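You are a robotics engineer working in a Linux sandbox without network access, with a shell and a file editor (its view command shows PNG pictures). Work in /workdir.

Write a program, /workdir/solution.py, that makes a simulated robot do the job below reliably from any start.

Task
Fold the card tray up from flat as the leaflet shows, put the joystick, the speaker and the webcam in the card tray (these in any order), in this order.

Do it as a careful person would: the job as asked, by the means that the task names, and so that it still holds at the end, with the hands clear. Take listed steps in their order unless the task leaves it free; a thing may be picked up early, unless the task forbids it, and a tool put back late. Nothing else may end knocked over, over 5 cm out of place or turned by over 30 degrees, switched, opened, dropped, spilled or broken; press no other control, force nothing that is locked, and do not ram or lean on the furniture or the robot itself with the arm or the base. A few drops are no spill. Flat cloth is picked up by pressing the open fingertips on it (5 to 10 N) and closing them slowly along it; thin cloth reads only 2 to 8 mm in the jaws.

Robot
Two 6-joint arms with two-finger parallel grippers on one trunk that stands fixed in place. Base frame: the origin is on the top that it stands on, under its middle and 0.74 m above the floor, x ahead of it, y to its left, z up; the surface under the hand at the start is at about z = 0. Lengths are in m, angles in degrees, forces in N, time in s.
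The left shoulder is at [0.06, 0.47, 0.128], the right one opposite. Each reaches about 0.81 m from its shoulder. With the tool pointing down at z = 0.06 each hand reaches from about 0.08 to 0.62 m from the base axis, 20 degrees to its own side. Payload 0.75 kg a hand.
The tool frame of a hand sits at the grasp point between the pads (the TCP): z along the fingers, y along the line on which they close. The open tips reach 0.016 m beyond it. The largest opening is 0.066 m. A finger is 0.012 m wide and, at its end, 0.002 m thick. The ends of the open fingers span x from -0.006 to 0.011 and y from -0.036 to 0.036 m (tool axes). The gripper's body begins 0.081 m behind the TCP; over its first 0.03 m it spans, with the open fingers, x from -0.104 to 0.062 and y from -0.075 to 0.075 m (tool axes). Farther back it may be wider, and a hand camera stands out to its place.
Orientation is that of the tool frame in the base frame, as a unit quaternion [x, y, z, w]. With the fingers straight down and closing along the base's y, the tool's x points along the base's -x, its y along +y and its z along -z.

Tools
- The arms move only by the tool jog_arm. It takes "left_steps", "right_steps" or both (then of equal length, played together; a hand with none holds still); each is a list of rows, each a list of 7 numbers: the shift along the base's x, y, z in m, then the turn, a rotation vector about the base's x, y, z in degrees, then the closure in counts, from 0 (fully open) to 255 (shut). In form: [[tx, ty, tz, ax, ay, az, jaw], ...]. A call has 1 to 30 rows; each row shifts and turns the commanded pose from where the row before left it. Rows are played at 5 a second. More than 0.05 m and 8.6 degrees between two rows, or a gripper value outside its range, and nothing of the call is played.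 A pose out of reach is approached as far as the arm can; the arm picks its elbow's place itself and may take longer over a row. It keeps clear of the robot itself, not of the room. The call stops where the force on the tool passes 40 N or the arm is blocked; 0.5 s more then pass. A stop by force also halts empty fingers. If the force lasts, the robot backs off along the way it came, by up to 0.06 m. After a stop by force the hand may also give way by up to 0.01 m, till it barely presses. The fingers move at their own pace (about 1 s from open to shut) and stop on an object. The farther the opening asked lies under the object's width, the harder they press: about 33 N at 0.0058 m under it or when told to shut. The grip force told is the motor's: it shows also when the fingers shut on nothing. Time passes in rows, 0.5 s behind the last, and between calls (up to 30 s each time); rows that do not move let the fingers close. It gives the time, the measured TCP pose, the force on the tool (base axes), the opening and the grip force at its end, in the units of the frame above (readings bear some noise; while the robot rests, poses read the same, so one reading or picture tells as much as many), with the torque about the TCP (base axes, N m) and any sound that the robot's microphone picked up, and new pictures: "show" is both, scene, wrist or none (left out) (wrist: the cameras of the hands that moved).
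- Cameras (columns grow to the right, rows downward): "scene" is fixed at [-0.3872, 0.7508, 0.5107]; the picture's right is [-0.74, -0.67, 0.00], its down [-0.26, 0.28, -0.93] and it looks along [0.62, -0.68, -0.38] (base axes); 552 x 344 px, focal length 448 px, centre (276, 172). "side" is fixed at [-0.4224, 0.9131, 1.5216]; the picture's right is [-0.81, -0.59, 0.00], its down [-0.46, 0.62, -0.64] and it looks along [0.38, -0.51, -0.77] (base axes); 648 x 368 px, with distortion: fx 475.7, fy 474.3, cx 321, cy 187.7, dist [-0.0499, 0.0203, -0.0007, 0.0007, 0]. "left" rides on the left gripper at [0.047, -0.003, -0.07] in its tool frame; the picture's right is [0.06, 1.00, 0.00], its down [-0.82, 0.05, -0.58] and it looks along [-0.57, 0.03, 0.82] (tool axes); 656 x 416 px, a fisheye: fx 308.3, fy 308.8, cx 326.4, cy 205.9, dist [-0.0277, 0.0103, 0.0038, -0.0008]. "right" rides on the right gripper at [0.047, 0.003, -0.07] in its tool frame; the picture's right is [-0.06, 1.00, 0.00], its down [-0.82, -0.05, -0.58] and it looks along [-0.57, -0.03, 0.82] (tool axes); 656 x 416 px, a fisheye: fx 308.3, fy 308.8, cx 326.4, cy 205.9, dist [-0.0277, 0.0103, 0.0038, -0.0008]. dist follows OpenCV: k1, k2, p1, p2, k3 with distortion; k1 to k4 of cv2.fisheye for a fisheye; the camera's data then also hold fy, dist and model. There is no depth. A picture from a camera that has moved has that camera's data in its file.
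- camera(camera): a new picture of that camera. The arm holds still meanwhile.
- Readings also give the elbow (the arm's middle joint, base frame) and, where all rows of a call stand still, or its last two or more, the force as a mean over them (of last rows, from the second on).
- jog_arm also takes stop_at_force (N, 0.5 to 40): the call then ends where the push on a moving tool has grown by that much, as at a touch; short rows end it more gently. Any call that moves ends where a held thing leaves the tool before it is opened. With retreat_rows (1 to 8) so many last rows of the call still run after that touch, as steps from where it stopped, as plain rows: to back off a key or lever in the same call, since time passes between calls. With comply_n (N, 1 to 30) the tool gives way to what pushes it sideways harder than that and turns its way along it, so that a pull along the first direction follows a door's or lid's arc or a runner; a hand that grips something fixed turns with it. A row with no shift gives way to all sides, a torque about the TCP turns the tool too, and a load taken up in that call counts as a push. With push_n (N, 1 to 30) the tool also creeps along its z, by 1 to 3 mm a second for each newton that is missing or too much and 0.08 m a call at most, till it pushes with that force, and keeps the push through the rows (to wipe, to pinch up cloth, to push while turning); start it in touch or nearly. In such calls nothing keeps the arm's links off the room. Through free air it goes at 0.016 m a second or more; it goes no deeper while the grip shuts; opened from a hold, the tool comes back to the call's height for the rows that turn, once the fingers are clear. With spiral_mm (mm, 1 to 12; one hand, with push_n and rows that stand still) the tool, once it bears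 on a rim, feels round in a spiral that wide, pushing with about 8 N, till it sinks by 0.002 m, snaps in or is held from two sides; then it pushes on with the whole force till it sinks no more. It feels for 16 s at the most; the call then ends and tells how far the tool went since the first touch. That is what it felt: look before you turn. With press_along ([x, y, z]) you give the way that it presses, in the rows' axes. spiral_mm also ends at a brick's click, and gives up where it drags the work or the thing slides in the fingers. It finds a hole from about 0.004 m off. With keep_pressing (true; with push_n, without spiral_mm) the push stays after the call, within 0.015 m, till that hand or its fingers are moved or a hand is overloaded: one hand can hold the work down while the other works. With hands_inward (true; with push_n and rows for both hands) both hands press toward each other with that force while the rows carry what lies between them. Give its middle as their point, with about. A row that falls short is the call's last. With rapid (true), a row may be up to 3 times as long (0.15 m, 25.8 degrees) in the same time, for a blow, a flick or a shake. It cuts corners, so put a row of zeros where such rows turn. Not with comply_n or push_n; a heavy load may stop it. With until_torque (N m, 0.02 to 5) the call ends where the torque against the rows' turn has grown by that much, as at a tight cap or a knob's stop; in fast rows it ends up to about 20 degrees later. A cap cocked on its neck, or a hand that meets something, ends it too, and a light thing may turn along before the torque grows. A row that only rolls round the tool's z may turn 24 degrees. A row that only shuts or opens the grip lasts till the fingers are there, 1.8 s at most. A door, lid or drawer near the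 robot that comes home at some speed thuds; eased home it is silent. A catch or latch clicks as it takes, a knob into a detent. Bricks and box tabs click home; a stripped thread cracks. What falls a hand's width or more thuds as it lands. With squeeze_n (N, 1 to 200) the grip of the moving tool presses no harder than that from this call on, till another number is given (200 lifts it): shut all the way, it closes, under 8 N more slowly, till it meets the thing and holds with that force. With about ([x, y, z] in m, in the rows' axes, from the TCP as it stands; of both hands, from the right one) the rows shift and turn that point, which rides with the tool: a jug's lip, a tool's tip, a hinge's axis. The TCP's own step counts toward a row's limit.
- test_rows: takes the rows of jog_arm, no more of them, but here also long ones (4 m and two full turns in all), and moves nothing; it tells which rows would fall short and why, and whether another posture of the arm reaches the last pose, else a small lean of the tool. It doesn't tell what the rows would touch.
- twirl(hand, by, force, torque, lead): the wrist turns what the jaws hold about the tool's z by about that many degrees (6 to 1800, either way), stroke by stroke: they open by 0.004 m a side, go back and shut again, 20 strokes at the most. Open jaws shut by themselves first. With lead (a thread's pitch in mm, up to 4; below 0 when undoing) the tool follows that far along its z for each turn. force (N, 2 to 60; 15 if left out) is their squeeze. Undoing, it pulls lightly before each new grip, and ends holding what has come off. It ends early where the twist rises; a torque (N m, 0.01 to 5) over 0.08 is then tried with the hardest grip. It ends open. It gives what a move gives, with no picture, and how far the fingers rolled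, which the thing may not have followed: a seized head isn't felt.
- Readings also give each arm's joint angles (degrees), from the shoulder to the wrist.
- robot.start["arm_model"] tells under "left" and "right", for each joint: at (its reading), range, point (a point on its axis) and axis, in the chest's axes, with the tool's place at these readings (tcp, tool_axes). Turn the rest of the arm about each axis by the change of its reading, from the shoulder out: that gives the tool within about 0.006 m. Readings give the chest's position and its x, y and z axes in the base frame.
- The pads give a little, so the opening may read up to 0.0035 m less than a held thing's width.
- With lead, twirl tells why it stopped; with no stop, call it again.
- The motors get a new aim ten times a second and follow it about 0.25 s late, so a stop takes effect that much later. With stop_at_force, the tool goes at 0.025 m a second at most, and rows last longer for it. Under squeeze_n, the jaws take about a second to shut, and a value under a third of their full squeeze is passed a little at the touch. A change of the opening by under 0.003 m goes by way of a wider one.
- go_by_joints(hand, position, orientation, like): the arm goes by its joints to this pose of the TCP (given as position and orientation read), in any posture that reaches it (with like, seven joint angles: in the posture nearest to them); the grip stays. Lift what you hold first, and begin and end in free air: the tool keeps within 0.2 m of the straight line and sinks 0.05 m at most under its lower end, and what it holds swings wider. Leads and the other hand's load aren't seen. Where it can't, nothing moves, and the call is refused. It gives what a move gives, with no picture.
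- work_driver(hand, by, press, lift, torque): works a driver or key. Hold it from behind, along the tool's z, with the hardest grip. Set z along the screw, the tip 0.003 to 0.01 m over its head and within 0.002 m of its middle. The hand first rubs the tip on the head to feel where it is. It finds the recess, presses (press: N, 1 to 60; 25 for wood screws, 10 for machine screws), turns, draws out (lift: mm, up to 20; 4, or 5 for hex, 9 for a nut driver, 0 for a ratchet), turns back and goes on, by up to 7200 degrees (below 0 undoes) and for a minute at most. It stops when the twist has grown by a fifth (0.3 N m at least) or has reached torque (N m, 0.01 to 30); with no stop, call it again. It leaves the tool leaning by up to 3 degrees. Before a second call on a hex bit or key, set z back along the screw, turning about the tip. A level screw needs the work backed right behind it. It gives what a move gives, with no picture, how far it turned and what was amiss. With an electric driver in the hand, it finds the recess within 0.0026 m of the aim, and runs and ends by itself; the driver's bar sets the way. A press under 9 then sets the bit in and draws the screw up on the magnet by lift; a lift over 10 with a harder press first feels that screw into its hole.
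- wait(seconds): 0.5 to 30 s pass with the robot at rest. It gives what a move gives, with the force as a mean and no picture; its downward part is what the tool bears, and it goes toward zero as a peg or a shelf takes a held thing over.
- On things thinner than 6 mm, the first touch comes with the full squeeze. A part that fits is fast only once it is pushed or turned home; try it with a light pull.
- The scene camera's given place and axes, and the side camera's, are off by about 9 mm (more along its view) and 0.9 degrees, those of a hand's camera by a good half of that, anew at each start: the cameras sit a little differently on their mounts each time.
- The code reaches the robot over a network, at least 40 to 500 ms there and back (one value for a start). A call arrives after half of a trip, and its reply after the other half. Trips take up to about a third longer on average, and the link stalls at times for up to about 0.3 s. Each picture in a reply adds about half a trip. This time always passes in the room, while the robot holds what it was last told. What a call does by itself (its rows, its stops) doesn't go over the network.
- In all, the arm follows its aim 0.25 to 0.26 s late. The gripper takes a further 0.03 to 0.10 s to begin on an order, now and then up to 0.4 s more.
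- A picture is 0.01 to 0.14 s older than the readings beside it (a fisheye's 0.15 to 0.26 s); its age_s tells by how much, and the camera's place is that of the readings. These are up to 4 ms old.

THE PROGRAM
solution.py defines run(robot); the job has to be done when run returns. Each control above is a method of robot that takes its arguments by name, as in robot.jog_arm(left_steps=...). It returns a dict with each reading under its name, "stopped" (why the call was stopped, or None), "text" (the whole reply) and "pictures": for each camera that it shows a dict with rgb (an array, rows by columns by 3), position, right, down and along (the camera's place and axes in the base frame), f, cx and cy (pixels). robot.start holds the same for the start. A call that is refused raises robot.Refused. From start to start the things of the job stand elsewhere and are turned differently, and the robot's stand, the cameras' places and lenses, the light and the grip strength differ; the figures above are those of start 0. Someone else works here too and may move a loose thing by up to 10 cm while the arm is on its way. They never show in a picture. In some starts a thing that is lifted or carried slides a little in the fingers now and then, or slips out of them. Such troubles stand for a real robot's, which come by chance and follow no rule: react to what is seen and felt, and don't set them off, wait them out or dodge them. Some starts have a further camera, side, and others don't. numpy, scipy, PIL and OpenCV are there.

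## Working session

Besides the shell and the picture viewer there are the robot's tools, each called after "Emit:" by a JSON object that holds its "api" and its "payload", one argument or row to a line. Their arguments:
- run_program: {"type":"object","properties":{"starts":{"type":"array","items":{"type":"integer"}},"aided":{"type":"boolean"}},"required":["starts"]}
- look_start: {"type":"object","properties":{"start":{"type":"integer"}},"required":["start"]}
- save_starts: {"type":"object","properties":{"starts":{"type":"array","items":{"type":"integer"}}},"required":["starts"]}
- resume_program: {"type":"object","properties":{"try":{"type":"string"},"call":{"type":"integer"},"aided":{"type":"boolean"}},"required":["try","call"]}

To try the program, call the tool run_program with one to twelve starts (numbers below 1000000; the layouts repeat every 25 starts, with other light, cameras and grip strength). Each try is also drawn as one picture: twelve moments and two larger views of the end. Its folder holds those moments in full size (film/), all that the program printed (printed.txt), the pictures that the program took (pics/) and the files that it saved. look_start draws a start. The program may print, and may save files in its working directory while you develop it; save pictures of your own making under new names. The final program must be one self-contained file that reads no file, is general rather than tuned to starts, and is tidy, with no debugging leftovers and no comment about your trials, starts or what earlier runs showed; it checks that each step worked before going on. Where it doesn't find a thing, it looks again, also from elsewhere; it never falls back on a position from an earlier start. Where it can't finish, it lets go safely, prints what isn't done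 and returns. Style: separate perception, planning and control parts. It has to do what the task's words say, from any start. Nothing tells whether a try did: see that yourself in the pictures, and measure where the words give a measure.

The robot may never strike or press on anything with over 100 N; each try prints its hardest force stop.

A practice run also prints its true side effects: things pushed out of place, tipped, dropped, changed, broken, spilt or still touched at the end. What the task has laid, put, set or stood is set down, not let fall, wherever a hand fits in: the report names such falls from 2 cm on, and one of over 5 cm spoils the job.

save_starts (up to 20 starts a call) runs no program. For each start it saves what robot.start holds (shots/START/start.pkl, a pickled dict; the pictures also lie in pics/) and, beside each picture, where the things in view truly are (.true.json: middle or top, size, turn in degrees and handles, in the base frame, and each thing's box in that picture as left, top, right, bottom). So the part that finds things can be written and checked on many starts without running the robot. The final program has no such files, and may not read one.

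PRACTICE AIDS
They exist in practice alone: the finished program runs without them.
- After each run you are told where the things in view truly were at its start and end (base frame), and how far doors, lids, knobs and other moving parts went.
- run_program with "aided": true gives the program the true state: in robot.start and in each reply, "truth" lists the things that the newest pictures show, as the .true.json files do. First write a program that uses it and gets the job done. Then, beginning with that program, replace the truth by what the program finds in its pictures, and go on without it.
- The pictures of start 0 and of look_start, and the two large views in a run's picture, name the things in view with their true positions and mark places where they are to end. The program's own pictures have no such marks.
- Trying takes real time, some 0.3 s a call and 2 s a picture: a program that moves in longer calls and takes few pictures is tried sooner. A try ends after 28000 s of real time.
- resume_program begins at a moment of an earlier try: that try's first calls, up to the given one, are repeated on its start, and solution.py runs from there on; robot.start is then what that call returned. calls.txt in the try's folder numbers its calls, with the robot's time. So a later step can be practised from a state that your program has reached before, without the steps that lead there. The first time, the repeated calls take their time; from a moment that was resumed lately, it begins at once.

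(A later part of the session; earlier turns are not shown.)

View /workdir/runs/048_start122/film.png

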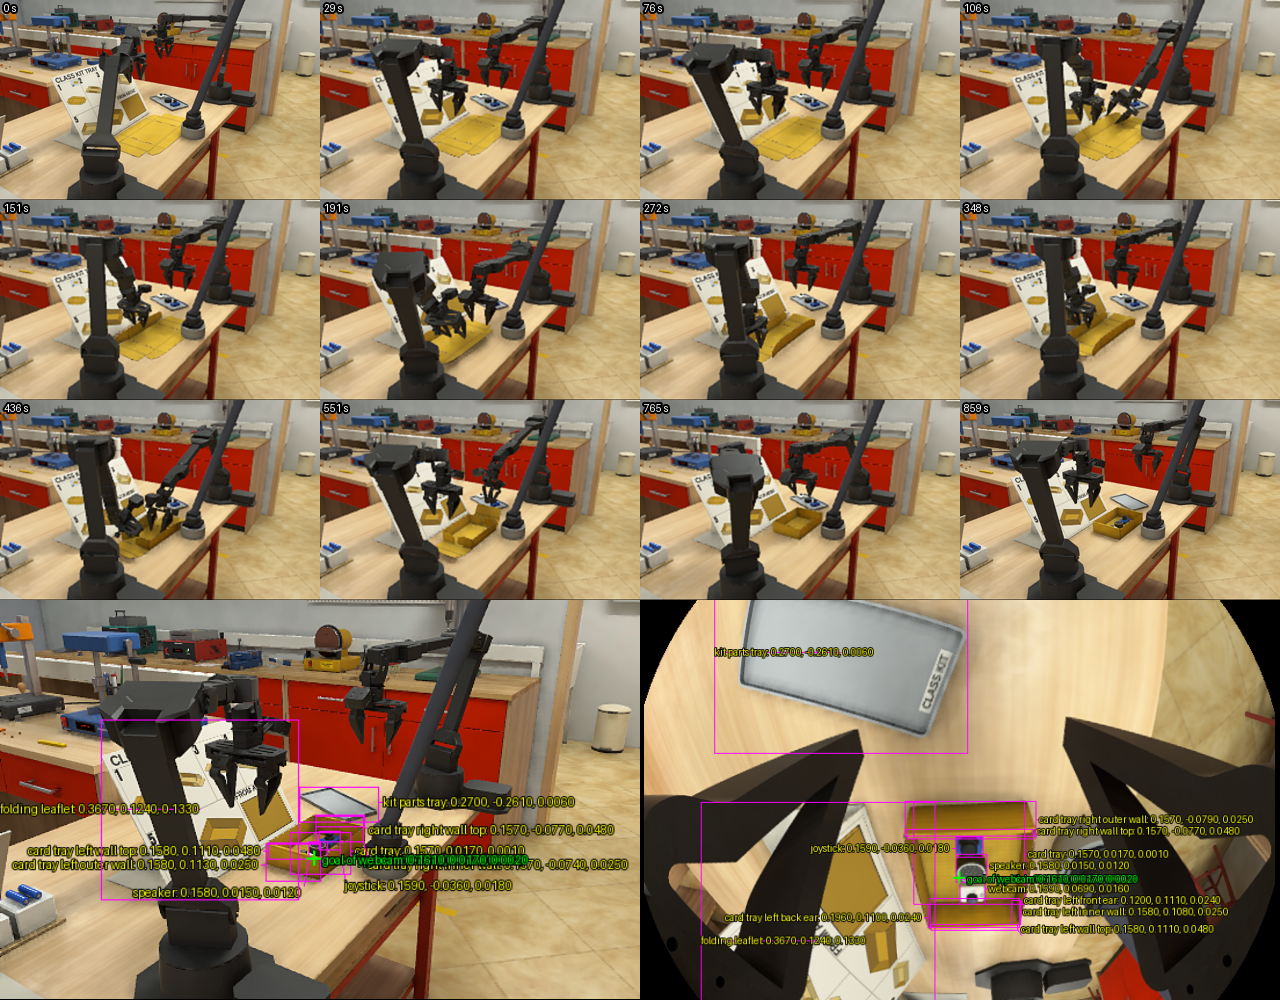

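```bash
cd /workdir && cp -r src tmp/src_048 && cat src/a_base.py src/b_card.py src/b2_arm.py src/c_picture.py
```

```text
import copy
import re
from collections import Counter
from contextlib import suppress
from dataclasses import dataclass, field, replace
from itertools import product

import cv2
import numpy as np
from scipy.optimize import least_squares
from scipy.spatial.transform import Rotation

MM = 0.001
HANDS = ('left', 'right')
SIGN = {'left': 1, 'right': -1}
X, Y, Z = np.eye(3)


class Failure(Exception):
    """A step of the job could not be done."""


class GiveUp(Exception):
    """There is no use in going on."""


# ---------------------------------------------------------------------------
# Geometry
# ---------------------------------------------------------------------------

def unit(v):
    v = np.asarray(v, float)
    return v / np.linalg.norm(v)


def rotvec_matrix(v):
    return cv2.Rodrigues(np.asarray(v, float))[0]


def matrix_rotvec(R):
    return Rotation.from_matrix(R).as_rotvec()


def turn(axis, degrees):
    return rotvec_matrix(np.asarray(axis, float) * np.radians(degrees))


def pose(R=None, p=(0, 0, 0)):
    T = np.eye(4)
    T[:3, :3] = np.eye(3) if R is None else R
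    T[:3, 3] = p
    return T


def inverse(T):
    return pose(T[:3, :3].T, -T[:3, :3].T @ T[:3, 3])


def apply(T, points):
    return np.asarray(points, float) @ T[:3, :3].T + T[:3, 3]


def twist(x):
    """Pose from a shift and a rotation vector."""
    return pose(rotvec_matrix(x[3:]), x[:3])


def untwist(T):
    return np.r_[T[:3, 3], matrix_rotvec(T[:3, :3])]


def planar(x, y, yaw):
    return pose(rotvec_matrix(Z * yaw), (x, y, 0))


def hinge(point, axis, degrees):
    R = turn(axis, degrees)
    return pose(R, point - R @ point)


def tool_axes(along, closing):
    """Orientation of a tool whose fingers point along one way and close along another."""
    z = unit(along)
    y = unit(closing - z * np.dot(closing, z))
    return np.column_stack([np.cross(y, z), y, z])


# ---------------------------------------------------------------------------
# The card blank. Its frame: origin on the table under the middle of the floor,
# x from the front wall to the back wall, y from the right end to the left end.
# ---------------------------------------------------------------------------

THICKNESS = 1.5 * MM
HALF_WIDTH = 66.0 * MM      # creases of the long walls
HALF_LENGTH = 95.8 * MM     # creases of the end walls
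EAR_CREASE = 93.4 * MM
WALL_HEIGHT = 47.2 * MM
FLAP_EDGE = 193.4 * MM

WALL_SIGN = {'front': -1, 'back': 1}
CREASES = ('front', 'back', 'left front', 'left back', 'right front', 'right back',
           'left outer', 'left top', 'left inner', 'right outer', 'right top', 'right inner')
EARS = CREASES[2:6]
CREASE = {name: i for i, name in enumerate(CREASES)}


class Panel:
    """A stiff part of the blank: its outline when flat (mm) and the crease it turns about."""

    def __init__(self, name, outline, parent=None, point=(0, 0), axis=X):
        self.name, self.parent, self.axis = name, parent, np.asarray(axis, float)
        self.point = np.array([point[0] * MM, point[1] * MM, THICKNESS / 2])
        corners = np.array(outline, float) * MM
        if cv2.contourArea(np.float32(outline), True) < 0:
            corners = corners[::-1]
        rim, marks, normals = [], [], []
        for a, b in zip(corners, np.roll(corners, -1, axis=0)):
            length = np.linalg.norm(b - a)
            n = max(1, round(length / (5 * MM)))
            rim += [a + (b - a) * k / n for k in range(n)]
            if length > 10 * MM:
                marks += [a + (b - a) * (k + 0.5) / n for k in range(n)]
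                normals += [np.array([b[1] - a[1], a[0] - b[0]]) / length] * n
        self.corners, self.rim, self.marks = (np.c_[v, np.full(len(v), THICKNESS / 2)] for v in (corners, rim, marks))
        self.normals = np.c_[normals, np.zeros(len(normals))]
        self.tangents = np.cross(Z, self.normals)


def blank_panels():
    def strip(sy, near, far, near_half, far_half):
        return [(-near_half, sy * near), (near_half, sy * near), (far_half, sy * far), (-far_half, sy * far)]

    panels = [Panel('floor', strip(1, -95.8, 95.8, 66, 66))]
    ear = [(68.7, 93.4), (111.7, 93.4), (109.3, 130), (96, 155), (72, 155), (68.7, 151.5)]
    for wall, sx in WALL_SIGN.items():
        outline = [(sx * 66, -93.4), (sx * 113.2, -93.4), (sx * 113.2, 93.4), (sx * 66, 93.4)]
        panels.append(Panel(wall, outline, 'floor', (sx * 66, 0), -sx * Y))
        for end, sy in SIGN.items():
            outline = [(sx * x, sy * y) for x, y in ear]
            panels.append(Panel(f'{end} {wall}', outline, wall, (0, sy * 93.4), sy * X))
    for end, sy in SIGN.items():
        parent = 'floor'
        for part, near, far, halves in (('outer', 95.8, 142.7, (66.7, 66.7)),
                                        ('top', 142.7, 147.4, (64, 63.8)),
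                                        ('inner', 147.4, 193.4, (63.8, 61))):
            name = f'{end} {part}'
            panels.append(Panel(name, strip(sy, near, far, *halves), parent, (0, sy * near), sy * X))
            parent = name
    return panels


PANELS = blank_panels()
CARRIED = {panel.name: [index] for index, panel in enumerate(PANELS)}
for _panel in PANELS[:0:-1]:
    CARRIED[_panel.parent] += CARRIED[_panel.name]


def panel_poses(angles):
    """Where each panel is, in the card's frame, with the creases bent by these angles."""
    poses = {'floor': np.eye(4)}
    for panel in PANELS[1:]:
        poses[panel.name] = poses[panel.parent] @ hinge(panel.point, panel.axis, angles[CREASE[panel.name]])
    return poses


# ---------------------------------------------------------------------------
# The arms: waist, shoulder, elbow, forearm roll, wrist pitch, wrist roll
# ---------------------------------------------------------------------------

UPPER_ARM = np.array([0.06, 0, 0.3])
FOREARM = 0.3
WRIST_TO_TCP = 0.2
JOINT_RANGE = np.radians([[-175, -104, 2, -175, -105, -175], [175, 70, 178, 175, 126, 175]])
FULL_OPENING = 0.066
TIP = np.array([3.5 * MM, 0, 15.6 * MM])    # middle of the end of the shut fingers, in the tool frame
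TIP_HALF_WIDTH = 5 * MM


def forward(shoulder, q):
    """Tool pose and Jacobian at these joint angles."""
    waist = rotvec_matrix(Z * q[0])
    upper = waist @ rotvec_matrix(Y * q[1])
    fore = upper @ rotvec_matrix(Y * (q[2] - np.pi / 2))
    rolled = fore @ rotvec_matrix(X * q[3])
    pitched = rolled @ rotvec_matrix(Y * q[4])
    flange = pitched @ rotvec_matrix(X * q[5])
    elbow = shoulder + upper @ UPPER_ARM
    wrist = elbow + fore[:, 0] * FOREARM
    tcp = wrist + flange[:, 0] * WRIST_TO_TCP
    axes = np.array([Z, waist[:, 1], waist[:, 1], fore[:, 0], rolled[:, 1], flange[:, 0]])
    levers = tcp - np.array([shoulder, shoulder, elbow, wrist, wrist, wrist])
    R = np.column_stack([-flange[:, 2], flange[:, 1], flange[:, 0]])
    return pose(R, tcp), np.hstack([np.cross(axes, levers), axes]).T


def pose_error(goal, T):
    return np.r_[goal[:3, 3] - T[:3, 3], matrix_rotvec(goal[:3, :3] @ T[:3, :3].T)]


def moved(T, way):
    """A pose shifted and turned along the base's axes."""
    return pose(rotvec_matrix(way[3:]) @ T[:3, :3], T[:3, 3] + way[:3])


def solve_joints(shoulder, goal, q):
    """The joint angles near q that put the tool at the goal."""
    for _ in range(40):
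        T, J = forward(shoulder, q)
        error = pose_error(goal, T)
        if np.abs(error).max() < 1e-5:
            return q
        step = np.linalg.solve(J.T @ J + 1e-6 * np.eye(6), J.T @ error)
        q = q + step * min(1, 0.4 / np.abs(step).max())
    raise Failure('a pose is out of reach')


def wrist_bend(wrists, along):
    """The angles between forearm and fingers (degrees), for places of the wrist from the shoulder."""
    reach, radius = np.linalg.norm(wrists, axis=1), np.linalg.norm(wrists[:, :2], axis=1)
    corner = np.arccos(np.clip((reach ** 2 + FOREARM ** 2 - UPPER_ARM @ UPPER_ARM) / (2 * reach * FOREARM), -1, 1))
    slope = np.arctan2(wrists[:, 2], radius) - corner
    forearms = np.c_[wrists[:, :2] * (np.cos(slope) / radius)[:, None], np.sin(slope)]
    return np.degrees(np.arccos(np.clip((forearms * along).sum(axis=1), -1, 1)))


def fingertip(side=0, opening=0.0):
    """The end of one finger's inner face (side +1 or -1 along the tool's y), in the tool frame."""
    return TIP + Y * side * opening / 2


def tool_at(point, R, tip=TIP):
    """The tool pose that puts a point of the tool at a place."""
    return pose(R, np.asarray(point, float) - R @ tip)


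# ---------------------------------------------------------------------------
# Perception: pictures
# ---------------------------------------------------------------------------

TABLE_COLOUR = np.array([215.0, 191.0, 152.0])
YELLOW = 0.48       # between the table's yellowness and the card's


class Picture:
    """A picture with its lens. Camera axes: x to the right, y down, z along the view."""

    def __init__(self, data, gains=(1, 1, 1)):
        self.rgb = cv2.GaussianBlur(np.float32(np.asarray(data['rgb']) * gains), (0, 0), 0.7)
        self.height, self.width = self.rgb.shape[:2]
        self.focal = np.array([data['f'], data.get('fy', data['f'])], float)
        self.centre = np.array([data['cx'], data['cy']], float)
        self.dist = np.array(data.get('dist', np.zeros(5)), float)
        self.fisheye = data.get('model') == 'fisheye'
        u, _, vt = np.linalg.svd(np.column_stack([data['right'], data['down'], data['along']]))
        self.told_pose = pose(u @ vt, data['position'])
        red, green, blue = np.moveaxis(self.rgb, -1, 0)
        self.brightness = self.rgb.max(axis=-1)
        self.yellowness = 1 - (2 * blue + 8) / (red + green + 8) - np.float32(np.interp(self.brightness, (80, 150), (0.09, 0)))
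        self.yellowness[green < 0.55 * red] = 0
        dark = np.uint8((self.brightness < 75) & (self.yellowness < 0.25))
        self.hidden = cv2.dilate(cv2.morphologyEx(dark, cv2.MORPH_OPEN, np.ones((5, 5))), np.ones((5, 5))) > 0
        evidence = np.interp(self.yellowness, (0.08, 0.14, YELLOW - 0.08, YELLOW + 0.08), (-0.5, -1, -1, 1))
        lit = np.where(evidence > 0, 1, np.interp(self.brightness, (70, 105), (0, 1)))
        self.card_evidence = np.float32(evidence * lit * ~self.hidden)

    def table_gains(self):
        """Gains that undo the camera's colour cast, from a picture that shows mostly table."""
        table = (self.brightness > 110) & (self.yellowness > 0.03) & (self.yellowness < 0.47)
        return TABLE_COLOUR / np.median(self.rgb[table], axis=0) if table.any() else np.ones(3)

    def project(self, points):
        x, y, z = np.moveaxis(np.asarray(points, float), -1, 0)
        k = self.dist
        if self.fisheye:
            r = np.hypot(x, y) + 1e-12
            t = np.minimum(np.arctan2(r, z), 1.7)
            t2 = t * t
            scale = t * (1 + t2 * (k[0] + t2 * (k[1] + t2 * (k[2] + t2 * k[3])))) / r
            x, y = x * scale, y * scale
        else:
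            x, y = x / np.maximum(z, 1e-3), y / np.maximum(z, 1e-3)
            r2 = np.minimum(x * x + y * y, 2.0)
            scale = 1 + r2 * (k[0] + r2 * (k[1] + r2 * k[4]))
            x, y = (x * scale + 2 * k[2] * x * y + k[3] * (r2 + 2 * x * x),
                    y * scale + k[2] * (r2 + 2 * y * y) + 2 * k[3] * x * y)
        return np.stack([x, y], axis=-1) * self.focal + self.centre

    def rays(self, pixels):
        """Unit directions through pixels of a fisheye."""
        xy = (np.asarray(pixels, float) - self.centre) / self.focal
        bent = np.linalg.norm(xy, axis=-1, keepdims=True) + 1e-12
        t, k = bent, self.dist
        for _ in range(8):
            t2 = t * t
            t = bent / (1 + t2 * (k[0] + t2 * (k[1] + t2 * (k[2] + t2 * k[3]))))
        return np.concatenate([xy / bent * np.sin(t), np.cos(t)], axis=-1)

    def shows(self, pixels, margin=3):
        u, v = np.moveaxis(pixels, -1, 0)
        inside = (u > margin) & (v > margin) & (u < self.width - 1 - margin) & (v < self.height - 1 - margin)
        if self.fisheye:
            inside &= np.linalg.norm(pixels - self.centre, axis=-1) < 0.49 * self.width - margin
        return inside

    @staticmethod
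    def sample(image, pixels):
        pixels = np.float32(pixels)
        if not pixels.size:
            return np.zeros(pixels.shape[:-1], np.float32)
        grid = pixels if pixels.ndim == 3 else pixels[:, None]
        values = cv2.remap(image, grid[..., 0], grid[..., 1], cv2.INTER_LINEAR, borderMode=cv2.BORDER_REPLICATE)
        return values if pixels.ndim == 3 else values[:, 0]
```

```bash
cd /workdir && cat src/d_fit.py src/d2_read.py
```

```text
# ---------------------------------------------------------------------------
# Perception: the card
# ---------------------------------------------------------------------------

@dataclass
class Card:
    """Where the card lies and how far its creases are bent (degrees)."""
    place: np.ndarray
    angles: np.ndarray = field(default_factory=lambda: np.zeros(len(CREASES)))

    @property
    def frame(self):
        return planar(*self.place)

    def angle(self, crease):
        return self.angles[CREASE[crease]]

    def bent(self, angles):
        card = Card(self.place.copy(), self.angles.copy())
        for crease, angle in angles.items():
            card.angles[CREASE[crease]] = angle
        return card


def card_points(card):
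    """The corners of all the card's panels in the base frame."""
    poses = panel_poses(card.angles)
    return np.vstack([apply(card.frame @ poses[panel.name], panel.corners) for panel in PANELS])


@dataclass
class View:
    """A picture with the pose of its camera and the joint readings of the arm that carries it."""
    picture: Picture
    camera: np.ndarray
    hand: str
    joints: np.ndarray
    opening: float


@dataclass
class Edges:
    """Points on the card's outline as one camera should see them."""
    panels: np.ndarray
    points: np.ndarray
    outward: np.ndarray
    pixels: np.ndarray
    normals: np.ndarray

    def __getitem__(self, which):
        return Edges(*(values[which] for values in vars(self).values()))

    def __len__(self):
        return len(self.panels)


def image_normals(picture, points, along, outward):
    """Pixels of points on an edge (camera frame) and the edge's outward normals in the picture."""
    pixels = picture.project(points)
    tangents = picture.project(points + along * 1e-4) - pixels
    normals = np.c_[tangents[:, 1], -tangents[:, 0]] / (np.linalg.norm(tangents, axis=1, keepdims=True) + 1e-12)
    away = picture.project(points + outward * 1e-4) - pixels
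    return pixels, normals * np.sign((normals * away).sum(axis=1))[:, None]


def outline(picture, camera, card):
    """The edges of the card that stand against something other than card, and the pixels that it covers."""
    to_camera, frame, poses = inverse(camera), card.frame, panel_poses(card.angles)
    covered = np.zeros((picture.height, picture.width), np.float32)
    parts = []
    for index, panel in enumerate(PANELS):
        T = frame @ poses[panel.name]
        face = Z * THICKNESS / 2 * np.sign((camera[:3, 3] - T[:3, 3]) @ T[:3, 2] - THICKNESS / 2)
        cv2.fillPoly(covered, [np.int32(picture.project(apply(to_camera @ T, panel.rim + face)) * 8)], 1, shift=3)
        parts.append((np.full(len(panel.marks), index), apply(T, panel.marks + face), panel.normals @ T[:3, :3].T,
                      panel.tangents @ T[:3, :3].T))
    panels, points, outward, along = map(np.concatenate, zip(*parts))
    edges = Edges(panels, points, outward, *image_normals(picture, apply(to_camera, points), along @ camera[:3, :3],
                                                          outward @ camera[:3, :3]))
    clear = picture.shows(edges.pixels)
    for gap in (2.5, 6):
        clear &= picture.sample(covered, edges.pixels + edges.normals * gap) < 0.3
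    return edges[clear], covered


def profiles(edges_pixels, normals, reach):
    steps = np.arange(-reach - 3, reach + 3.01, 0.5)
    return steps, edges_pixels[:, None] + normals[:, None] * steps[None, :, None]


def nearest_step(steps, values, candidates):
    """Per profile: whether it has a candidate, and the exact place of the falling step nearest to its middle."""
    inner = np.arange(6, len(steps) - 7)
    rows = np.arange(len(values))
    best = np.where(candidates, np.abs(steps[inner]), np.inf).argmin(axis=1)
    found, at = candidates[rows, best], inner[best]
    window = values[rows[:, None], at[:, None] + np.arange(-5, 7)]
    share = np.clip((window - window[:, -1:]) / (window[:, :1] - window[:, -1:] + 1e-6), 0, 1)
    return found, steps[at - 5] - 0.25 + 0.5 * share.sum(axis=1)


def card_ends(inside, outside):
    """Whether two values of yellowness are those of card and of what lies beside it, in its glow or not."""
    return (inside > YELLOW + 0.05) & (outside < np.clip(inside - 0.17, YELLOW - 0.05, YELLOW + 0.12))


def find_outline(picture, edges, reach):
    """How far along its normal each edge point lies from where yellow ends in the picture."""
    steps, lines = profiles(edges.pixels, edges.normals, reach)
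    yellow, light = picture.sample(picture.yellowness, lines), picture.sample(picture.brightness, lines)
    shown = picture.shows(lines, 1)
    i = np.arange(6, len(steps) - 7)
    level = np.maximum(YELLOW, (yellow[:, i - 5] + yellow[:, i + 6]) / 2)
    ends = ((yellow[:, i] >= level) & (yellow[:, i + 1] < level) & card_ends(yellow[:, i - 5], yellow[:, i + 6])
            & (light[:, i + 6] > 0.65 * light[:, i - 5]) & (light[:, i - 5] > 45)
            & shown[:, i - 5] & shown[:, i + 6])
    return nearest_step(steps, yellow, ends)


def search_card(view, card, span, turns):
    """The place within span of the present one where the card's outline best fits the yellow in a view."""
    picture = view.picture
    evidence = cv2.GaussianBlur(picture.card_evidence, (0, 0), 3)
    whole = copy.copy(picture)
    whole.shows = lambda pixels: np.ones(len(pixels), bool)
    edges = outline(whole, view.camera, card)[0][::3]
    probes = apply(inverse(card.frame), np.vstack([edges.points - edges.outward * 12 * MM,
                                                   edges.points + edges.outward * 12 * MM]))
    weights = np.repeat([1.0, -1.0], len(edges))
    ticks = np.arange(-span, span + 1e-6, 8 * MM)
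    shifts = np.array([(x, y, 0) for x in ticks for y in ticks])
    best = (-np.inf, card.place)
    for yaw in card.place[2] + np.radians(np.arange(-turns, turns + 1, 5)):
        points = apply(planar(*card.place[:2], yaw), probes) + shifts[:, None]
        pixels = picture.project(apply(inverse(view.camera), points))
        scores = (picture.sample(evidence, pixels) * picture.shows(pixels)) @ weights
        k = scores.argmax()
        if scores[k] > best[0]:
            best = (scores[k], np.r_[card.place[:2] + shifts[k, :2], yaw])
    return Card(best[1], card.angles.copy())


@dataclass
class Fit:
    card: Card
    cameras: list
    matches: list

    @property
    def matched(self):
        return sum(len(edges) for edges in self.matches)


def edge_jacobian(picture, camera, card, edges):
    """How edge points move along their normals with the card's place and angles, and with the camera's pose."""
    local = apply(inverse(camera), edges.points)
    slope = np.stack([((picture.project(local + axis * 1e-5) - edges.pixels) * edges.normals).sum(axis=1) / 1e-5
                      for axis in (X, Y, Z)], axis=1)
    pull = slope @ camera[:3, :3].T
    by_card = np.zeros((len(edges), 3 + len(CREASES)))
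    by_card[:, :2] = pull[:, :2]
    by_card[:, 2] = np.cross(edges.points - card.frame[:3, 3], pull)[:, 2]
    poses = panel_poses(card.angles)
    for panel in PANELS[1:]:
        T = card.frame @ poses[panel.name]
        moment = np.cross(edges.points - apply(T, panel.point), pull) @ (T[:3, :3] @ panel.axis)
        by_card[:, 3 + CREASE[panel.name]] = np.radians(moment) * np.isin(edges.panels, CARRIED[panel.name])
    return by_card, -np.hstack([slope, np.cross(local, slope)])


def fit_card(views, prior, card_spread, camera_spread, reaches=(16, 10, 6, 4, 3)):
    """Fits the card's place and angles, and a small correction of each camera, to the edges in some views."""
    size = len(card_spread)
    stiffness = np.diag(np.concatenate([card_spread] + [camera_spread] * len(views)) ** -2.0)
    x = np.zeros(len(stiffness))
    for reach in reaches:
        card = Card(prior.place + x[:3], prior.angles + x[3:size])
        rows, gaps, matches = [], [], []
        for k, view in enumerate(views):
            own = slice(size + 6 * k, size + 6 * k + 6)
            camera = view.camera @ twist(x[own])
            edges, _ = outline(view.picture, camera, card)
            found, gap = find_outline(view.picture, edges, reach)
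            edges, gap = edges[found], gap[found]
            J = np.zeros((len(edges), len(x)))
            J[:, :size], J[:, own] = edge_jacobian(view.picture, camera, card, edges)
            edges.pixels = edges.pixels + edges.normals * gap[:, None]
            edges.points = apply(inverse(card.frame), edges.points)
            rows.append(J), gaps.append(gap), matches.append(edges)
        J, gap = np.vstack(rows), np.concatenate(gaps)
        step = np.zeros(len(x))
        for scale in np.geomspace(reach, max(0.6, reach / 6), 6):
            weights = 1 / (1 + ((gap - J @ step) / scale) ** 2) / max(1.0, reach / 6) ** 2
            information = J.T @ (J * weights[:, None]) + stiffness
            step = np.linalg.solve(information, J.T @ (weights * gap) - stiffness @ x)
        x = x + step
    good = np.split(np.abs(gap - J @ step) < 1.2, np.cumsum([len(edges) for edges in matches])[:-1])
    return Fit(Card(prior.place + x[:3], prior.angles + x[3:size]),
               [view.camera @ twist(d) for view, d in zip(views, x[size:].reshape(-1, 6))],
               [edges[keep] for edges, keep in zip(matches, good)])


# ---------------------------------------------------------------------------
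# Perception: where the fingers and the hand cameras truly are
# ---------------------------------------------------------------------------

MOUNT_SPREAD = np.array([4 * MM] * 3 + [np.radians(0.6)] * 3)
OFFSET_SPREAD = np.radians([1, 0.7, 0.7, 2.5, 2, 2.5])


def finger_outline(opening):
    """Points on the edges of the fingers' inner faces, with the edges' directions and normals (tool frame)."""
    stretches = [((-0.5, 15.6), (7.3, 15.6), 8), ((-7.8, -25), (-2.0, 13), 10), ((9.1, 14), (10.6, 10.5), 3)]
    points, along = [], []
    for side in (-1, 1):
        for a, b, count in stretches:
            a, b = (np.array([x * MM, side * opening / 2, z * MM]) for x, z in (a, b))
            points += list(np.linspace(a, b, count))
            along += [unit(b - a)] * count
    return np.array(points), np.array(along), np.cross(along, Y)


def find_fingers(views, mount):
    """Where the edges of the open fingers lie in the pictures of a hand's camera."""
    picture = views[0].picture
    light = np.max([view.picture.brightness / np.percentile(view.picture.brightness, 75) for view in views], axis=0)
    points, along, outward = finger_outline(views[0].opening)
    x = np.zeros(6)
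    for reach in (40, 25, 12, 6, 3):
        M = inverse(mount @ twist(x))
        pixels, normals = image_normals(picture, apply(M, points), along @ M[:3, :3].T, outward @ M[:3, :3].T)
        steps, lines = profiles(pixels, normals, reach)
        dark = -picture.sample(np.float32(light), lines)
        i = np.arange(6, len(steps) - 7)
        found, gap = nearest_step(steps, dark, (dark[:, i] >= -0.6) & (dark[:, i + 1] < -0.6))
        seen = points[found], (pixels + normals * gap[:, None])[found], normals[found]

        def misfit(d):
            return np.r_[edge_gaps(picture, mount @ twist(d), *seen), d / MOUNT_SPREAD]

        x = least_squares(misfit, x, loss='soft_l1', f_scale=max(1, reach / 6), x_scale=MOUNT_SPREAD).x
    return seen, mount @ twist(x)


def edge_gaps(picture, camera, points, pixels, normals):
    return ((picture.project(apply(inverse(camera), points)) - pixels) * normals).sum(axis=1)


def calibrate(arms, sightings, place):
    """Joint offsets and camera mounts from views of the flat card, and the card's place."""
    fingers = {hand: find_fingers([view for view, _ in sightings if view.hand == hand], arm.told_mount)
               for hand, arm in arms.items()}
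    spread = np.r_[OFFSET_SPREAD, MOUNT_SPREAD]
    spread = np.r_[spread, spread, 0.05, 0.05, 0.2]

    def unpack(x):
        own = {hand: x[12 * k:12 * k + 12] for k, hand in enumerate(HANDS)}
        return {hand: (v[:6], arms[hand].told_mount @ twist(v[6:])) for hand, v in own.items()}, place + x[24:]

    def misfit(x):
        models, card_place = unpack(x)
        gaps = [x / spread]
        for view, edges in sightings:
            offsets, mount = models[view.hand]
            camera = forward(arms[view.hand].shoulder, view.joints + offsets)[0] @ mount
            gaps.append(edge_gaps(view.picture, inverse(planar(*card_place)) @ camera,
                                  edges.points, edges.pixels, edges.normals) / 2)
        for hand, (seen, _) in fingers.items():
            picture = next(view.picture for view, _ in sightings if view.hand == hand)
            gaps.append(edge_gaps(picture, models[hand][1], *seen) / 0.5)
        return np.concatenate(gaps)

    result = least_squares(misfit, np.zeros(27), x_scale=spread, method='lm')
    result = least_squares(misfit, result.x, x_scale=spread, loss='soft_l1', max_nfev=8)
    return (*unpack(result.x), np.median(np.abs(result.fun[27:])) * 2)



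# ---------------------------------------------------------------------------
# Perception: how far the card is folded
# ---------------------------------------------------------------------------

CAMERA_SPREAD = np.array([1.5 * MM] * 3 + [0.006] * 3)
FREE_CREASES = [CREASE[name] for name in ('front', 'back', 'left inner', 'right inner')]
CLOSED_FLAP = (89, 89, 90)
WALL_GUESSES = ((4, 0), (17, 0), (45, 0), (85, -10), (80, 84))      # a long wall and its ears
FLAP_GUESSES = ((0, 0, 8), (20, 1, 18), (43, 2, 20), (36, 44, 12), (48, 20, 20), (52, 47, 35), (55, 55, 65), CLOSED_FLAP)


class Reading:
    """A guess of the card fitted to some views, and how well the pictures bear it out."""

    def __init__(self, views, guess, reaches=(30, 16, 8, 4, 3), leeway=5):
        spread = np.interp(np.abs(guess.angles), (2, 10), (1, leeway))
        spread[FREE_CREASES] = leeway
        fit = fit_card(views, guess, np.r_[0.02, 0.02, 0.1, spread], CAMERA_SPREAD, reaches)
        self.views, self.card, self.cameras = views, fit.card, fit.cameras
        self.confirmed = self.refuted = self.cover = 0
        self.strain = np.sum(((fit.card.angles - guess.angles) / spread) ** 2)
        for view, camera in zip(views, fit.cameras):
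            edges, covered = outline(view.picture, camera, fit.card)
            probes = edges.pixels[:, None] + edges.normals[:, None] * np.array([-4.5, -2.2, 2.2, 4.5])[:, None]
            seen, yellow, expected = (Picture.sample(image, probes)
                                      for image in (view.picture.card_evidence, view.picture.yellowness, covered))
            lacking = (seen[:, :2].max(axis=1) < -0.7) & (expected[:, 0] > 0.9)
            going_on = (seen[:, 2:].min(axis=1) > 0) & (yellow[:, 2:].min(axis=1) > yellow[:, :2].max(axis=1) - 0.1)
            ending = (seen[:, 1] > 0) & (seen[:, 2] < 0) | card_ends(yellow[:, 1], yellow[:, 2])
            self.confirmed += np.count_nonzero(ending)
            self.refuted += np.count_nonzero(lacking | going_on)
            self.cover += (covered * view.picture.card_evidence).sum()

    @property
    def score(self):
        return self.cover / 20 + 0.2 * self.confirmed - 2 * self.refuted - 2 * self.strain

    def fits(self, share):
        return self.confirmed > 25 * len(self.views) and self.refuted < share * self.confirmed


def best_of(readings):
    return max(readings, key=lambda reading: reading.score)


def flap_angles(end, angles):
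    return dict(zip((f'{end} outer', f'{end} top', f'{end} inner'), angles))


def ear_angle(view, camera, card, ear):
    """The angle at which an ear's cut edge lies along a sharp line in the picture, and its face on card."""
    picture, panel = view.picture, PANELS[CARRIED[ear][0]]
    wall = inverse(camera) @ card.frame @ panel_poses(card.angles)[panel.parent]
    cut = panel.normals @ np.sign(panel.corners[0]) > 0.5
    face = (panel.marks + panel.corners.mean(axis=0)) / 2
    shade, hidden = np.log(picture.rgb[..., 1] + 10), np.float32(picture.hidden)
    angles, scores = np.arange(-50, 125, 1.5), []
    for angle in angles:
        T = wall @ hinge(panel.point, panel.axis, angle)
        pixels, normals = image_normals(picture, apply(T, panel.marks[cut]), panel.tangents[cut] @ T[:3, :3].T,
                                        panel.normals[cut] @ T[:3, :3].T)
        across = picture.sample(shade, pixels[:, None] + normals[:, None] * np.arange(-2, 2.1)[:, None])
        sharpness = np.minimum(np.abs(np.diff(across, axis=1)).sum(axis=1), 0.7)
        off_card = np.minimum(0, picture.sample(picture.card_evidence, picture.project(apply(T, face))))
        scores.append(np.where(picture.sample(hidden, pixels) > 0, 0.25, sharpness).mean() + off_card.mean())
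    return angles[np.argmax(np.convolve(scores, (1, 2, 1), 'same'))]


def with_ears(reading):
    """A reading with the ears measured by the camera on their side, and what a flap hides inferred from it."""
    card = reading.card
    for view, camera in zip(reading.views, reading.cameras):
        outer = card.angle(f'{view.hand} outer')
        if outer > 76:
            card = card.bent(flap_angles(view.hand, (outer, *CLOSED_FLAP[1:])))
        for wall in WALL_SIGN:
            ear = f'{view.hand} {wall}'
            if outer > 25 and card.angle(ear) > 30:
                card = card.bent({ear: np.interp(outer, (45, 89), (84, 90))})
            elif card.angle(wall) > 55:
                card = card.bent({ear: ear_angle(view, camera, card, ear)})
    return Reading(reading.views, card, (6, 3), 2)


def guesses_for(part):
    """The ways in which a long wall, or the flap at an end, may be bent."""
    if part in WALL_SIGN:
        return [{part: angle, f'left {part}': ears, f'right {part}': ears} for angle, ears in WALL_GUESSES]
    return [flap_angles(part, angles) for angles in FLAP_GUESSES]


def read_card(views, card, part=None):
    """The card as both hands see it, after a move on one part of it. If that fails, it is sought anew."""
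    guesses = [card] + [card.bent(angles) for angles in guesses_for(part)] if part else [card]
    best = with_ears(best_of(Reading(views, guess) for guess in guesses))
    if not best.fits(0.04):
        found = [search_card(view, guess, 0.13, 35) for view in views for guess in (card, best.card)]
        best = best_of([best] + [Reading(views, guess) for guess in found])
        for part in (*WALL_SIGN, *HANDS):
            best = best_of([best] + [Reading(views, best.card.bent(angles)) for angles in guesses_for(part)])
        best = with_ears(best)
    if not best.fits(0.2):
        raise Failure('the card is not in sight')
    return best.card


def refit_card(view, card):
    """The card as one hand sees it from near by."""
    reading = Reading([view], card, (22, 12, 6, 4, 3), 2)
    if not reading.fits(0.25) or np.linalg.norm(reading.card.place[:2] - card.place[:2]) > 20 * MM:
        raise Failure('the card is not where it was')
    return reading.card
```

```bash
cd /workdir && cat src/d3_scene.py src/e_rig.py
```

```text
# ---------------------------------------------------------------------------
# Perception: the parts and the leaflet
# ---------------------------------------------------------------------------

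PART_NAMES = ('joystick', 'speaker', 'webcam')
PART_TOP = 21 * MM


@dataclass
class Look:
    """How a part looks from above: its outline (mm), and the shades of rings around its middle and of its ground."""
    name: str
    size: tuple
    round: bool
    level: float        # the height of what is seen of it
    channel: str
    rings: tuple        # outer radius and shade; None where the shade varies
    ground: float
    likeness: float     # the least that counts as a find

    def patterns(self, pitch):
        """For each turn of the part: its shades on a grid, and where they count."""
        ticks = np.arange(-(32 // pitch), 32 // pitch + 1) * pitch
        for yaw in np.radians(np.arange(0, 1 if self.round else 90 * len(set(self.size)), 7.5)):
            x, y = np.einsum('ij,jkl->ikl', rotvec_matrix(-Z * yaw)[:2, :2], np.meshgrid(ticks, ticks, indexing='ij'))
            radius = np.hypot(x, y)
            beyond = np.maximum(np.abs(x) - self.size[0] / 2, np.abs(y) - self.size[1] / 2)
            beyond = radius - self.size[0] / 2 if self.round else beyond
            shades = np.select([beyond > 0] + [radius < r for r, _ in self.rings],
                               np.array([self.ground] + [shade for _, shade in self.rings], float))
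            yield yaw, np.nan_to_num(shades), np.float32((beyond < 6) & ~np.isnan(shades))


UPRIGHT = (Look('joystick', (46, 32), False, 12, 'blueness', ((12, None), (99, 1)), 0, 0.62),
           Look('speaker', (40, 40), True, 23, 'paleness', ((14.7, 0), (16, 0.4), (18.5, 1), (99, 0.5)), None, 0.62),
           Look('webcam', (36, 36), False, 21, 'paleness', ((4, None), (8, 0), (11, None), (99, 1)), 0.65, 0.58))
TOPPLED = (Look('joystick', (46, 22), False, 16, 'blueness', ((99, 1),), 0, 0.6),
           Look('speaker', (40, 40), True, 14, 'paleness', ((99, 0),), 1, 0.8),
           Look('webcam', (36, 28), False, 18, 'paleness', ((99, 1),), 0, 0.72))


@dataclass
class Part:
    look: Look
    centre: np.ndarray
    yaw: float
    likeness: float

    def spans(self):
        """The directions in which it can be gripped, with its widths along them."""
        count = 12 if self.look.round else 2
        return [((self.yaw + np.pi * k / count) % np.pi, self.look.size[k % 2] * MM) for k in range(count)]


class TopView:
    """What a camera sees below itself, laid out on a level plane as if from straight above."""

    def __init__(self, view, height=PART_TOP):
        picture, eye = view.picture, view.camera[:3, 3]
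        self.eye = eye
        self.pitch = max(1.0, (eye[2] - height) / 0.22)
        ticks = np.arange(-0.85, 0.85, self.pitch * MM / (eye[2] - height)) * (eye[2] - height)
        x, y = np.meshgrid(eye[0] + ticks, eye[1] + ticks, indexing='ij')
        self.points = np.dstack([x, y, np.full(x.shape, height)])
        pixels = picture.project(apply(inverse(view.camera), self.points))
        _, labels, stats, _ = cv2.connectedComponentsWithStats(np.uint8(picture.hidden))
        robot = picture.hidden & (stats[labels, cv2.CC_STAT_AREA] > 0.04 * picture.hidden.size)
        self.seen = picture.shows(pixels) & (picture.sample(np.float32(robot), pixels) < 0.5)
        red, green, blue = np.moveaxis(picture.sample(picture.rgb, pixels) + 10, -1, 0)
        self.blueness = np.clip(4 * (blue - np.maximum(red, green)) / blue - 0.8, 0, 1)
        self.paleness = np.log(np.maximum(np.minimum(red, blue), 0.7 * green)) - 0.5 * self.blueness
        self.yellow = picture.sample(picture.yellowness, pixels) > YELLOW

    def find(self, look):
        """The place that is most like a look."""
        image, best = getattr(self, look.channel), Part(look, None, 0, -1)
        in_full = cv2.distanceTransform(np.uint8(np.pad(self.seen, 1)), cv2.DIST_L2, 3)[1:-1, 1:-1] * self.pitch > 19
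        for yaw, shades, mask in look.patterns(self.pitch):
            weights = mask / mask.sum()
            pattern = (shades - (shades * weights).sum()) * weights
            mean, square, hit = (cv2.filter2D(np.float32(values), -1, np.float32(kernel))
                                 for values, kernel in ((image, weights), (image ** 2, weights), (image, pattern)))
            likeness = in_full * hit / np.sqrt((pattern * shades).sum() * (np.abs(square - mean ** 2) + 0.1 ** 2))
            at = np.unravel_index(likeness.argmax(), likeness.shape)
            if likeness[at] > best.likeness:
                ray = self.points[at] - self.eye
                best = Part(look, (self.eye + ray * (look.level * MM - self.eye[2]) / ray[2])[:2], yaw, likeness[at])
        return best

    def litter(self, card):
        """The points of the tray's floor on which something lies, in the card's frame."""
        bare = cv2.morphologyEx(np.uint8(self.yellow | ~self.seen), cv2.MORPH_CLOSE, np.ones((5, 5)))
        points = apply(inverse(card.frame), self.points[bare == 0])[:, :2]
        return points[(np.abs(points) < (56 * MM, 84 * MM)).all(axis=1)]

    def parts(self, looks):
        return {part.look.name: part for part in map(self.find, looks) if part.likeness > part.look.likeness}


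def find_leaflet(views, card):
    """The frame at the right end of the line behind the card where the table ends in the leaflet's white foot."""
    probes = np.array([[(x, y, z) for y in range(-390, 261, 15)] for x, z in ((-5, 0), (0, 0), (7, 4), (10, 8))]) * MM
    places = np.array([(x, card.place[1], yaw) for x in card.place[0] + np.arange(0.1, 0.3, 0.002)
                       for yaw in np.radians(np.arange(-24, 25, 1.5))])
    points = np.array([apply(planar(*place), probes) for place in places]).reshape(len(places), -1, 3)
    votes = 0
    for view in views:
        picture = view.picture
        pixels = picture.project(apply(inverse(view.camera), points))
        lit = picture.shows(pixels) & (picture.sample(picture.brightness, pixels) > 90)
        yellowness = np.where(lit, picture.sample(picture.yellowness, pixels), 1).reshape(len(places), 4, -1)
        table, foot = yellowness[:, :2], yellowness[:, 2:]
        votes += (table.max(axis=1) < YELLOW) & (foot.max(axis=1) < np.minimum(0.13, table.min(axis=1) - 0.08))
    totals = votes.sum(axis=1)
    if totals.max() < 20:
        raise Failure('the leaflet is not in sight')
    best = totals >= 0.95 * totals.max()
    along = np.convolve(votes[best].sum(axis=0), np.ones(3), 'same')
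    end = np.flatnonzero(np.r_[True, along[1:along.argmax()] == 0])[-1]
    return planar(*places[best].mean(axis=0)) @ pose(p=Y * probes[0, end, 1])

# ---------------------------------------------------------------------------
# Control: moving soft arms to true poses
# ---------------------------------------------------------------------------

# How far each joint lags behind its command (radians): a fixed part, and a part per metre of the hand's lever.
JOINT_FRICTION = np.radians([[0.32, 0.03, 0.44, 0.15, 0.09, 0.35], [0, 1.43, 0, 0, 0, 0]])
JOINT_SAG = np.radians([[0, 0.3, 0, 0, 0, 0], [0, 2.9, 2.0, 0, 5.5, 0]])
JOINT_STIFFNESS = np.array([115, 290, 250, 30, 50, 15.0])            # N m per radian
ROW_TIME = 0.2
FULL_SQUEEZE = 200
MOST_TIME = 3000


class Arm:
    def __init__(self, hand, start):
        self.hand = hand
        self.shoulder = np.array(start['arm_model'][hand]['point'][1]) + start['chest position']
        self.offsets = np.zeros(6)
        self.read(start)
        self.told_mount = inverse(self.read_pose) @ Picture(start['pictures'][hand]).told_pose
        self.mount = self.told_mount
        self.gains = None
        self.command = self.read_pose
        self.aim = self.tool
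        self.opening = FULL_OPENING
        self.push = np.zeros(3)
        self.heading = np.zeros(6)
        self.trim = np.zeros(6)

    def read(self, reply):
        hand = self.hand
        self.read_pose = pose(Rotation.from_quat(reply[f'{hand}_orientation']).as_matrix(), reply[f'{hand}_position'])
        q = np.radians(reply[f'{hand}_joint angles'])[[0, 1, 3, 4, 5, 6]]
        q[[0, 3, 5]] *= -SIGN[hand]
        try:
            self.joints = solve_joints(self.shoulder, self.read_pose, q)
        except Failure:
            self.joints = q
        self.width = reply[f'{hand}_grip_width']
        self.grip = reply[f'{hand}_grasp_force']
        self.wrench = np.r_[reply[f'{hand}_ft_force'], reply[f'{hand}_ft_torque']]

    @property
    def tool(self):
        return forward(self.shoulder, self.joints + self.offsets)[0]

    def camera_at(self, joints):
        return forward(self.shoulder, joints + self.offsets)[0] @ self.mount

    def lag(self, q, wrench, heading):
        """How far the joints stay behind their command by sag, by a load on the world and by friction."""
        T, J = forward(self.shoulder, q)
        levers = J[2] + np.cross(J[3:].T, -0.12 * T[:3, 2])[:, 2]
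        sag = JOINT_SAG[0] + JOINT_SAG[1] * levers
        friction = JOINT_FRICTION[0] + JOINT_FRICTION[1] * np.abs(levers)
        return sag + J.T @ wrench / JOINT_STIFFNESS + friction * heading

    def learn_trim(self):
        """In free air, notes what the joints lag beyond what was foreseen."""
        lag = solve_joints(self.shoulder, self.command, self.joints) - self.joints
        self.trim = lag - self.lag(self.joints, np.zeros(6), self.heading)

    def commands_for(self, steps):
        """Poses and closures that lead through the steps, each ahead of its aim by sag, friction and load."""
        commands = []
        q = solve_joints(self.shoulder, self.aim, self.joints + self.offsets)
        for step in steps:
            start, goal = self.aim, self.aim if step.pose is None else step.pose
            push = np.zeros(3) if step.push is None else step.push
            self.opening = self.opening if step.opening is None else step.opening
            way = pose_error(goal, start)
            pace = min(1.0, step.speed / 0.12)
            count = max(step.rows, int(np.ceil(np.linalg.norm(way[:3]) / (step.speed * ROW_TIME) - 1e-6)),
                        int(np.ceil(np.degrees(np.linalg.norm(way[3:])) / (2 + 4.5 * pace) - 1e-6)))
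            for share in np.arange(1, count + 1) / count:
                aim = moved(start, way * share)
                q, before = solve_joints(self.shoulder, aim, q), q
                self.heading = np.clip(self.heading + (q - before) / np.radians(0.03), -1, 1)
                force = self.push + (push - self.push) * share
                lead = self.lag(q, np.r_[force, np.cross(aim[:3, :3] @ TIP, force)], self.heading) + self.trim
                commands.append((forward(self.shoulder, q - self.offsets + lead)[0], self.closure))
            self.aim, self.push = goal, push
        return commands

    def row_to(self, command, closure):
        """The row toward a commanded pose, as far as one row may go."""
        way = pose_error(command, self.command)
        way /= max(1, np.linalg.norm(way[:3]) / 0.049, np.degrees(np.linalg.norm(way[3:])) / 8.5)
        self.command = moved(self.command, way)
        return np.r_[way[:3], np.degrees(way[3:])].tolist() + [closure]

    @property
    def closure(self):
        return int(round(255 * (1 - self.opening / FULL_OPENING)))


class Rig:
    """The robot, moved by true tool poses."""

    def __init__(self, robot):
        self.robot = robot
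        self.arms = {hand: Arm(hand, robot.start) for hand in HANDS}
        self.reply = robot.start
        self.adrift = set()
        self.clicks = 0
        self.deadline = robot.start['time'] + MOST_TIME

    def take(self, reply):
        self.reply = reply
        self.clicks += sum(line.count('click') for line in reply['text'].splitlines() if line.startswith('heard'))
        for arm in self.arms.values():
            arm.read(reply)
        return reply

    def anchor(self, hand, goal):
        """Goes by the joints, which leaves the commanded pose known."""
        arm = self.arms[hand]
        before = arm.joints
        self.take(self.robot.go_by_joints(hand=hand, position=goal[:3, 3].tolist(),
                                          orientation=Rotation.from_matrix(goal[:3, :3]).as_quat().tolist()))
        arm.command, arm.aim, arm.heading = goal, arm.tool, np.sign(arm.joints - before)
        arm.push, arm.trim = np.zeros(3), np.zeros(6)
        self.adrift.discard(hand)

    def anchor_adrift(self):
        """Anchors the hands whose commanded pose a stop has left unknown. They must be in free air."""
        for hand in sorted(self.adrift):
            with suppress(self.robot.Refused):
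                self.anchor(hand, moved(self.arms[hand].read_pose, np.r_[0, 0, 0.02, 0, 0, 0]))

    def move(self, ways, squeeze=None, rest=0, show=False, carrying=False):
        """Plays each hand's steps, together. A thing that leaves the fingers ends the move only while carrying."""
        if self.reply['time'] > self.deadline:
            raise GiveUp('it takes too long')
        try:
            commands = {hand: self.arms[hand].commands_for(steps) for hand, steps in ways.items()}
            count = max(map(len, commands.values())) + rest
            for own in commands.values():
                own += own[-1:] * (count - len(own))
            idle = {hand: [(arm.command, arm.closure)] * count for hand, arm in self.arms.items() if hand not in ways}
            played = 0
            while played < count:
                stop = self.play({hand: own[played:played + 30] for hand, own in commands.items()},
                                 None if played else squeeze, show and played + 30 >= count)
                if stop and (carrying or 'left the tool' not in stop):
                    raise Failure(stop)
                commands.update(idle if stop else {})
                played += int(re.search(r'row (\d+)', stop).group(1)) if stop else 30
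        except Failure:
            for arm in self.arms.values():
                arm.aim, arm.push = arm.tool, np.zeros(3)
            raise

    def play(self, commands, squeeze, show):
        """One call of rows. Returns why it was cut short, if it was."""
        before = {hand: self.arms[hand].command for hand in commands}
        call = {f'{hand}_steps': [self.arms[hand].row_to(*command) for command in own]
                for hand, own in commands.items()}
        call.update({'squeeze_n': squeeze} if squeeze else {}, **({'show': 'wrist'} if show else {}))
        try:
            reply = self.take(self.robot.jog_arm(**call))
        except self.robot.Refused as refusal:
            for hand, command in before.items():
                self.arms[hand].command = command
            return f'a move was refused: {refusal}'
        stop = reply['stopped'] or next((line for line in reply['text'].splitlines() if 'out of reach' in line), None)
        for arm in self.arms.values() if stop else ():
            arm.command = arm.read_pose
            self.adrift.add(arm.hand)
        return stop

    def can_reach(self, hand, steps):
        """Whether a hand could go through some steps without falling short or meeting the robot."""
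        arm = self.arms[hand]
        try:
            commands = [command for command, _ in copy.copy(arm).commands_for(steps)]
            stops = [commands[k] for k in np.unique(np.linspace(0, len(commands) - 1, 30).astype(int))]
            ways = [pose_error(goal, start) for start, goal in zip([arm.command] + stops, stops)]
            rows = [np.r_[way[:3], np.degrees(way[3:])].tolist() + [arm.closure] for way in ways]
            return 'short by' not in self.robot.test_rows(**{f'{hand}_steps': rows})['text']
        except (Failure, self.robot.Refused):
            return False

    def recover(self):
        """After a move that was cut short: eases the grips, lifts the hands clear and draws them apart."""
        for hand, arm in self.arms.items():
            arm.aim, arm.trim = arm.tool, np.zeros(6)
            up = rise(arm.aim)
            aside = Step(moved(up.pose, np.r_[0, SIGN[hand] * 0.03, 0, 0, 0, 0]))
            for steps in ([Step(opening=min(FULL_OPENING, arm.width + 0.015), rows=3), up], [aside]):
                with suppress(Failure):
                    self.move({hand: steps}, squeeze=FULL_SQUEEZE)
        self.adrift.update(HANDS)
        self.anchor_adrift()

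    def wait(self, seconds):
        self.take(self.robot.wait(seconds=seconds))

    def settle(self, hands, tolerance=0.8 * MM, tries=3):
        """Corrects free hands until they stand at their aims."""
        for _ in range(tries):
            ways = {}
            for hand in hands:
                arm = self.arms[hand]
                arm.learn_trim()
                error = pose_error(arm.aim, arm.tool)
                if np.linalg.norm(error[:3]) > tolerance or np.linalg.norm(error[3:]) > tolerance / 0.1:
                    ways[hand] = [Step(arm.aim)]
                    arm.aim = arm.tool
            if not ways:
                return
            self.move(ways, rest=1)

    def view(self, hand):
        """The picture that came with the last move, or else a new one."""
        if hand not in self.reply.get('pictures', {}):
            self.reply = {**self.reply, 'pictures': self.robot.camera(camera=hand)['pictures']}
        arm, data = self.arms[hand], self.reply['pictures'][hand]
        if arm.gains is None:
            arm.gains = Picture(data).table_gains()
        return View(Picture(data, arm.gains), arm.camera_at(arm.joints), hand, arm.joints, arm.width)
```

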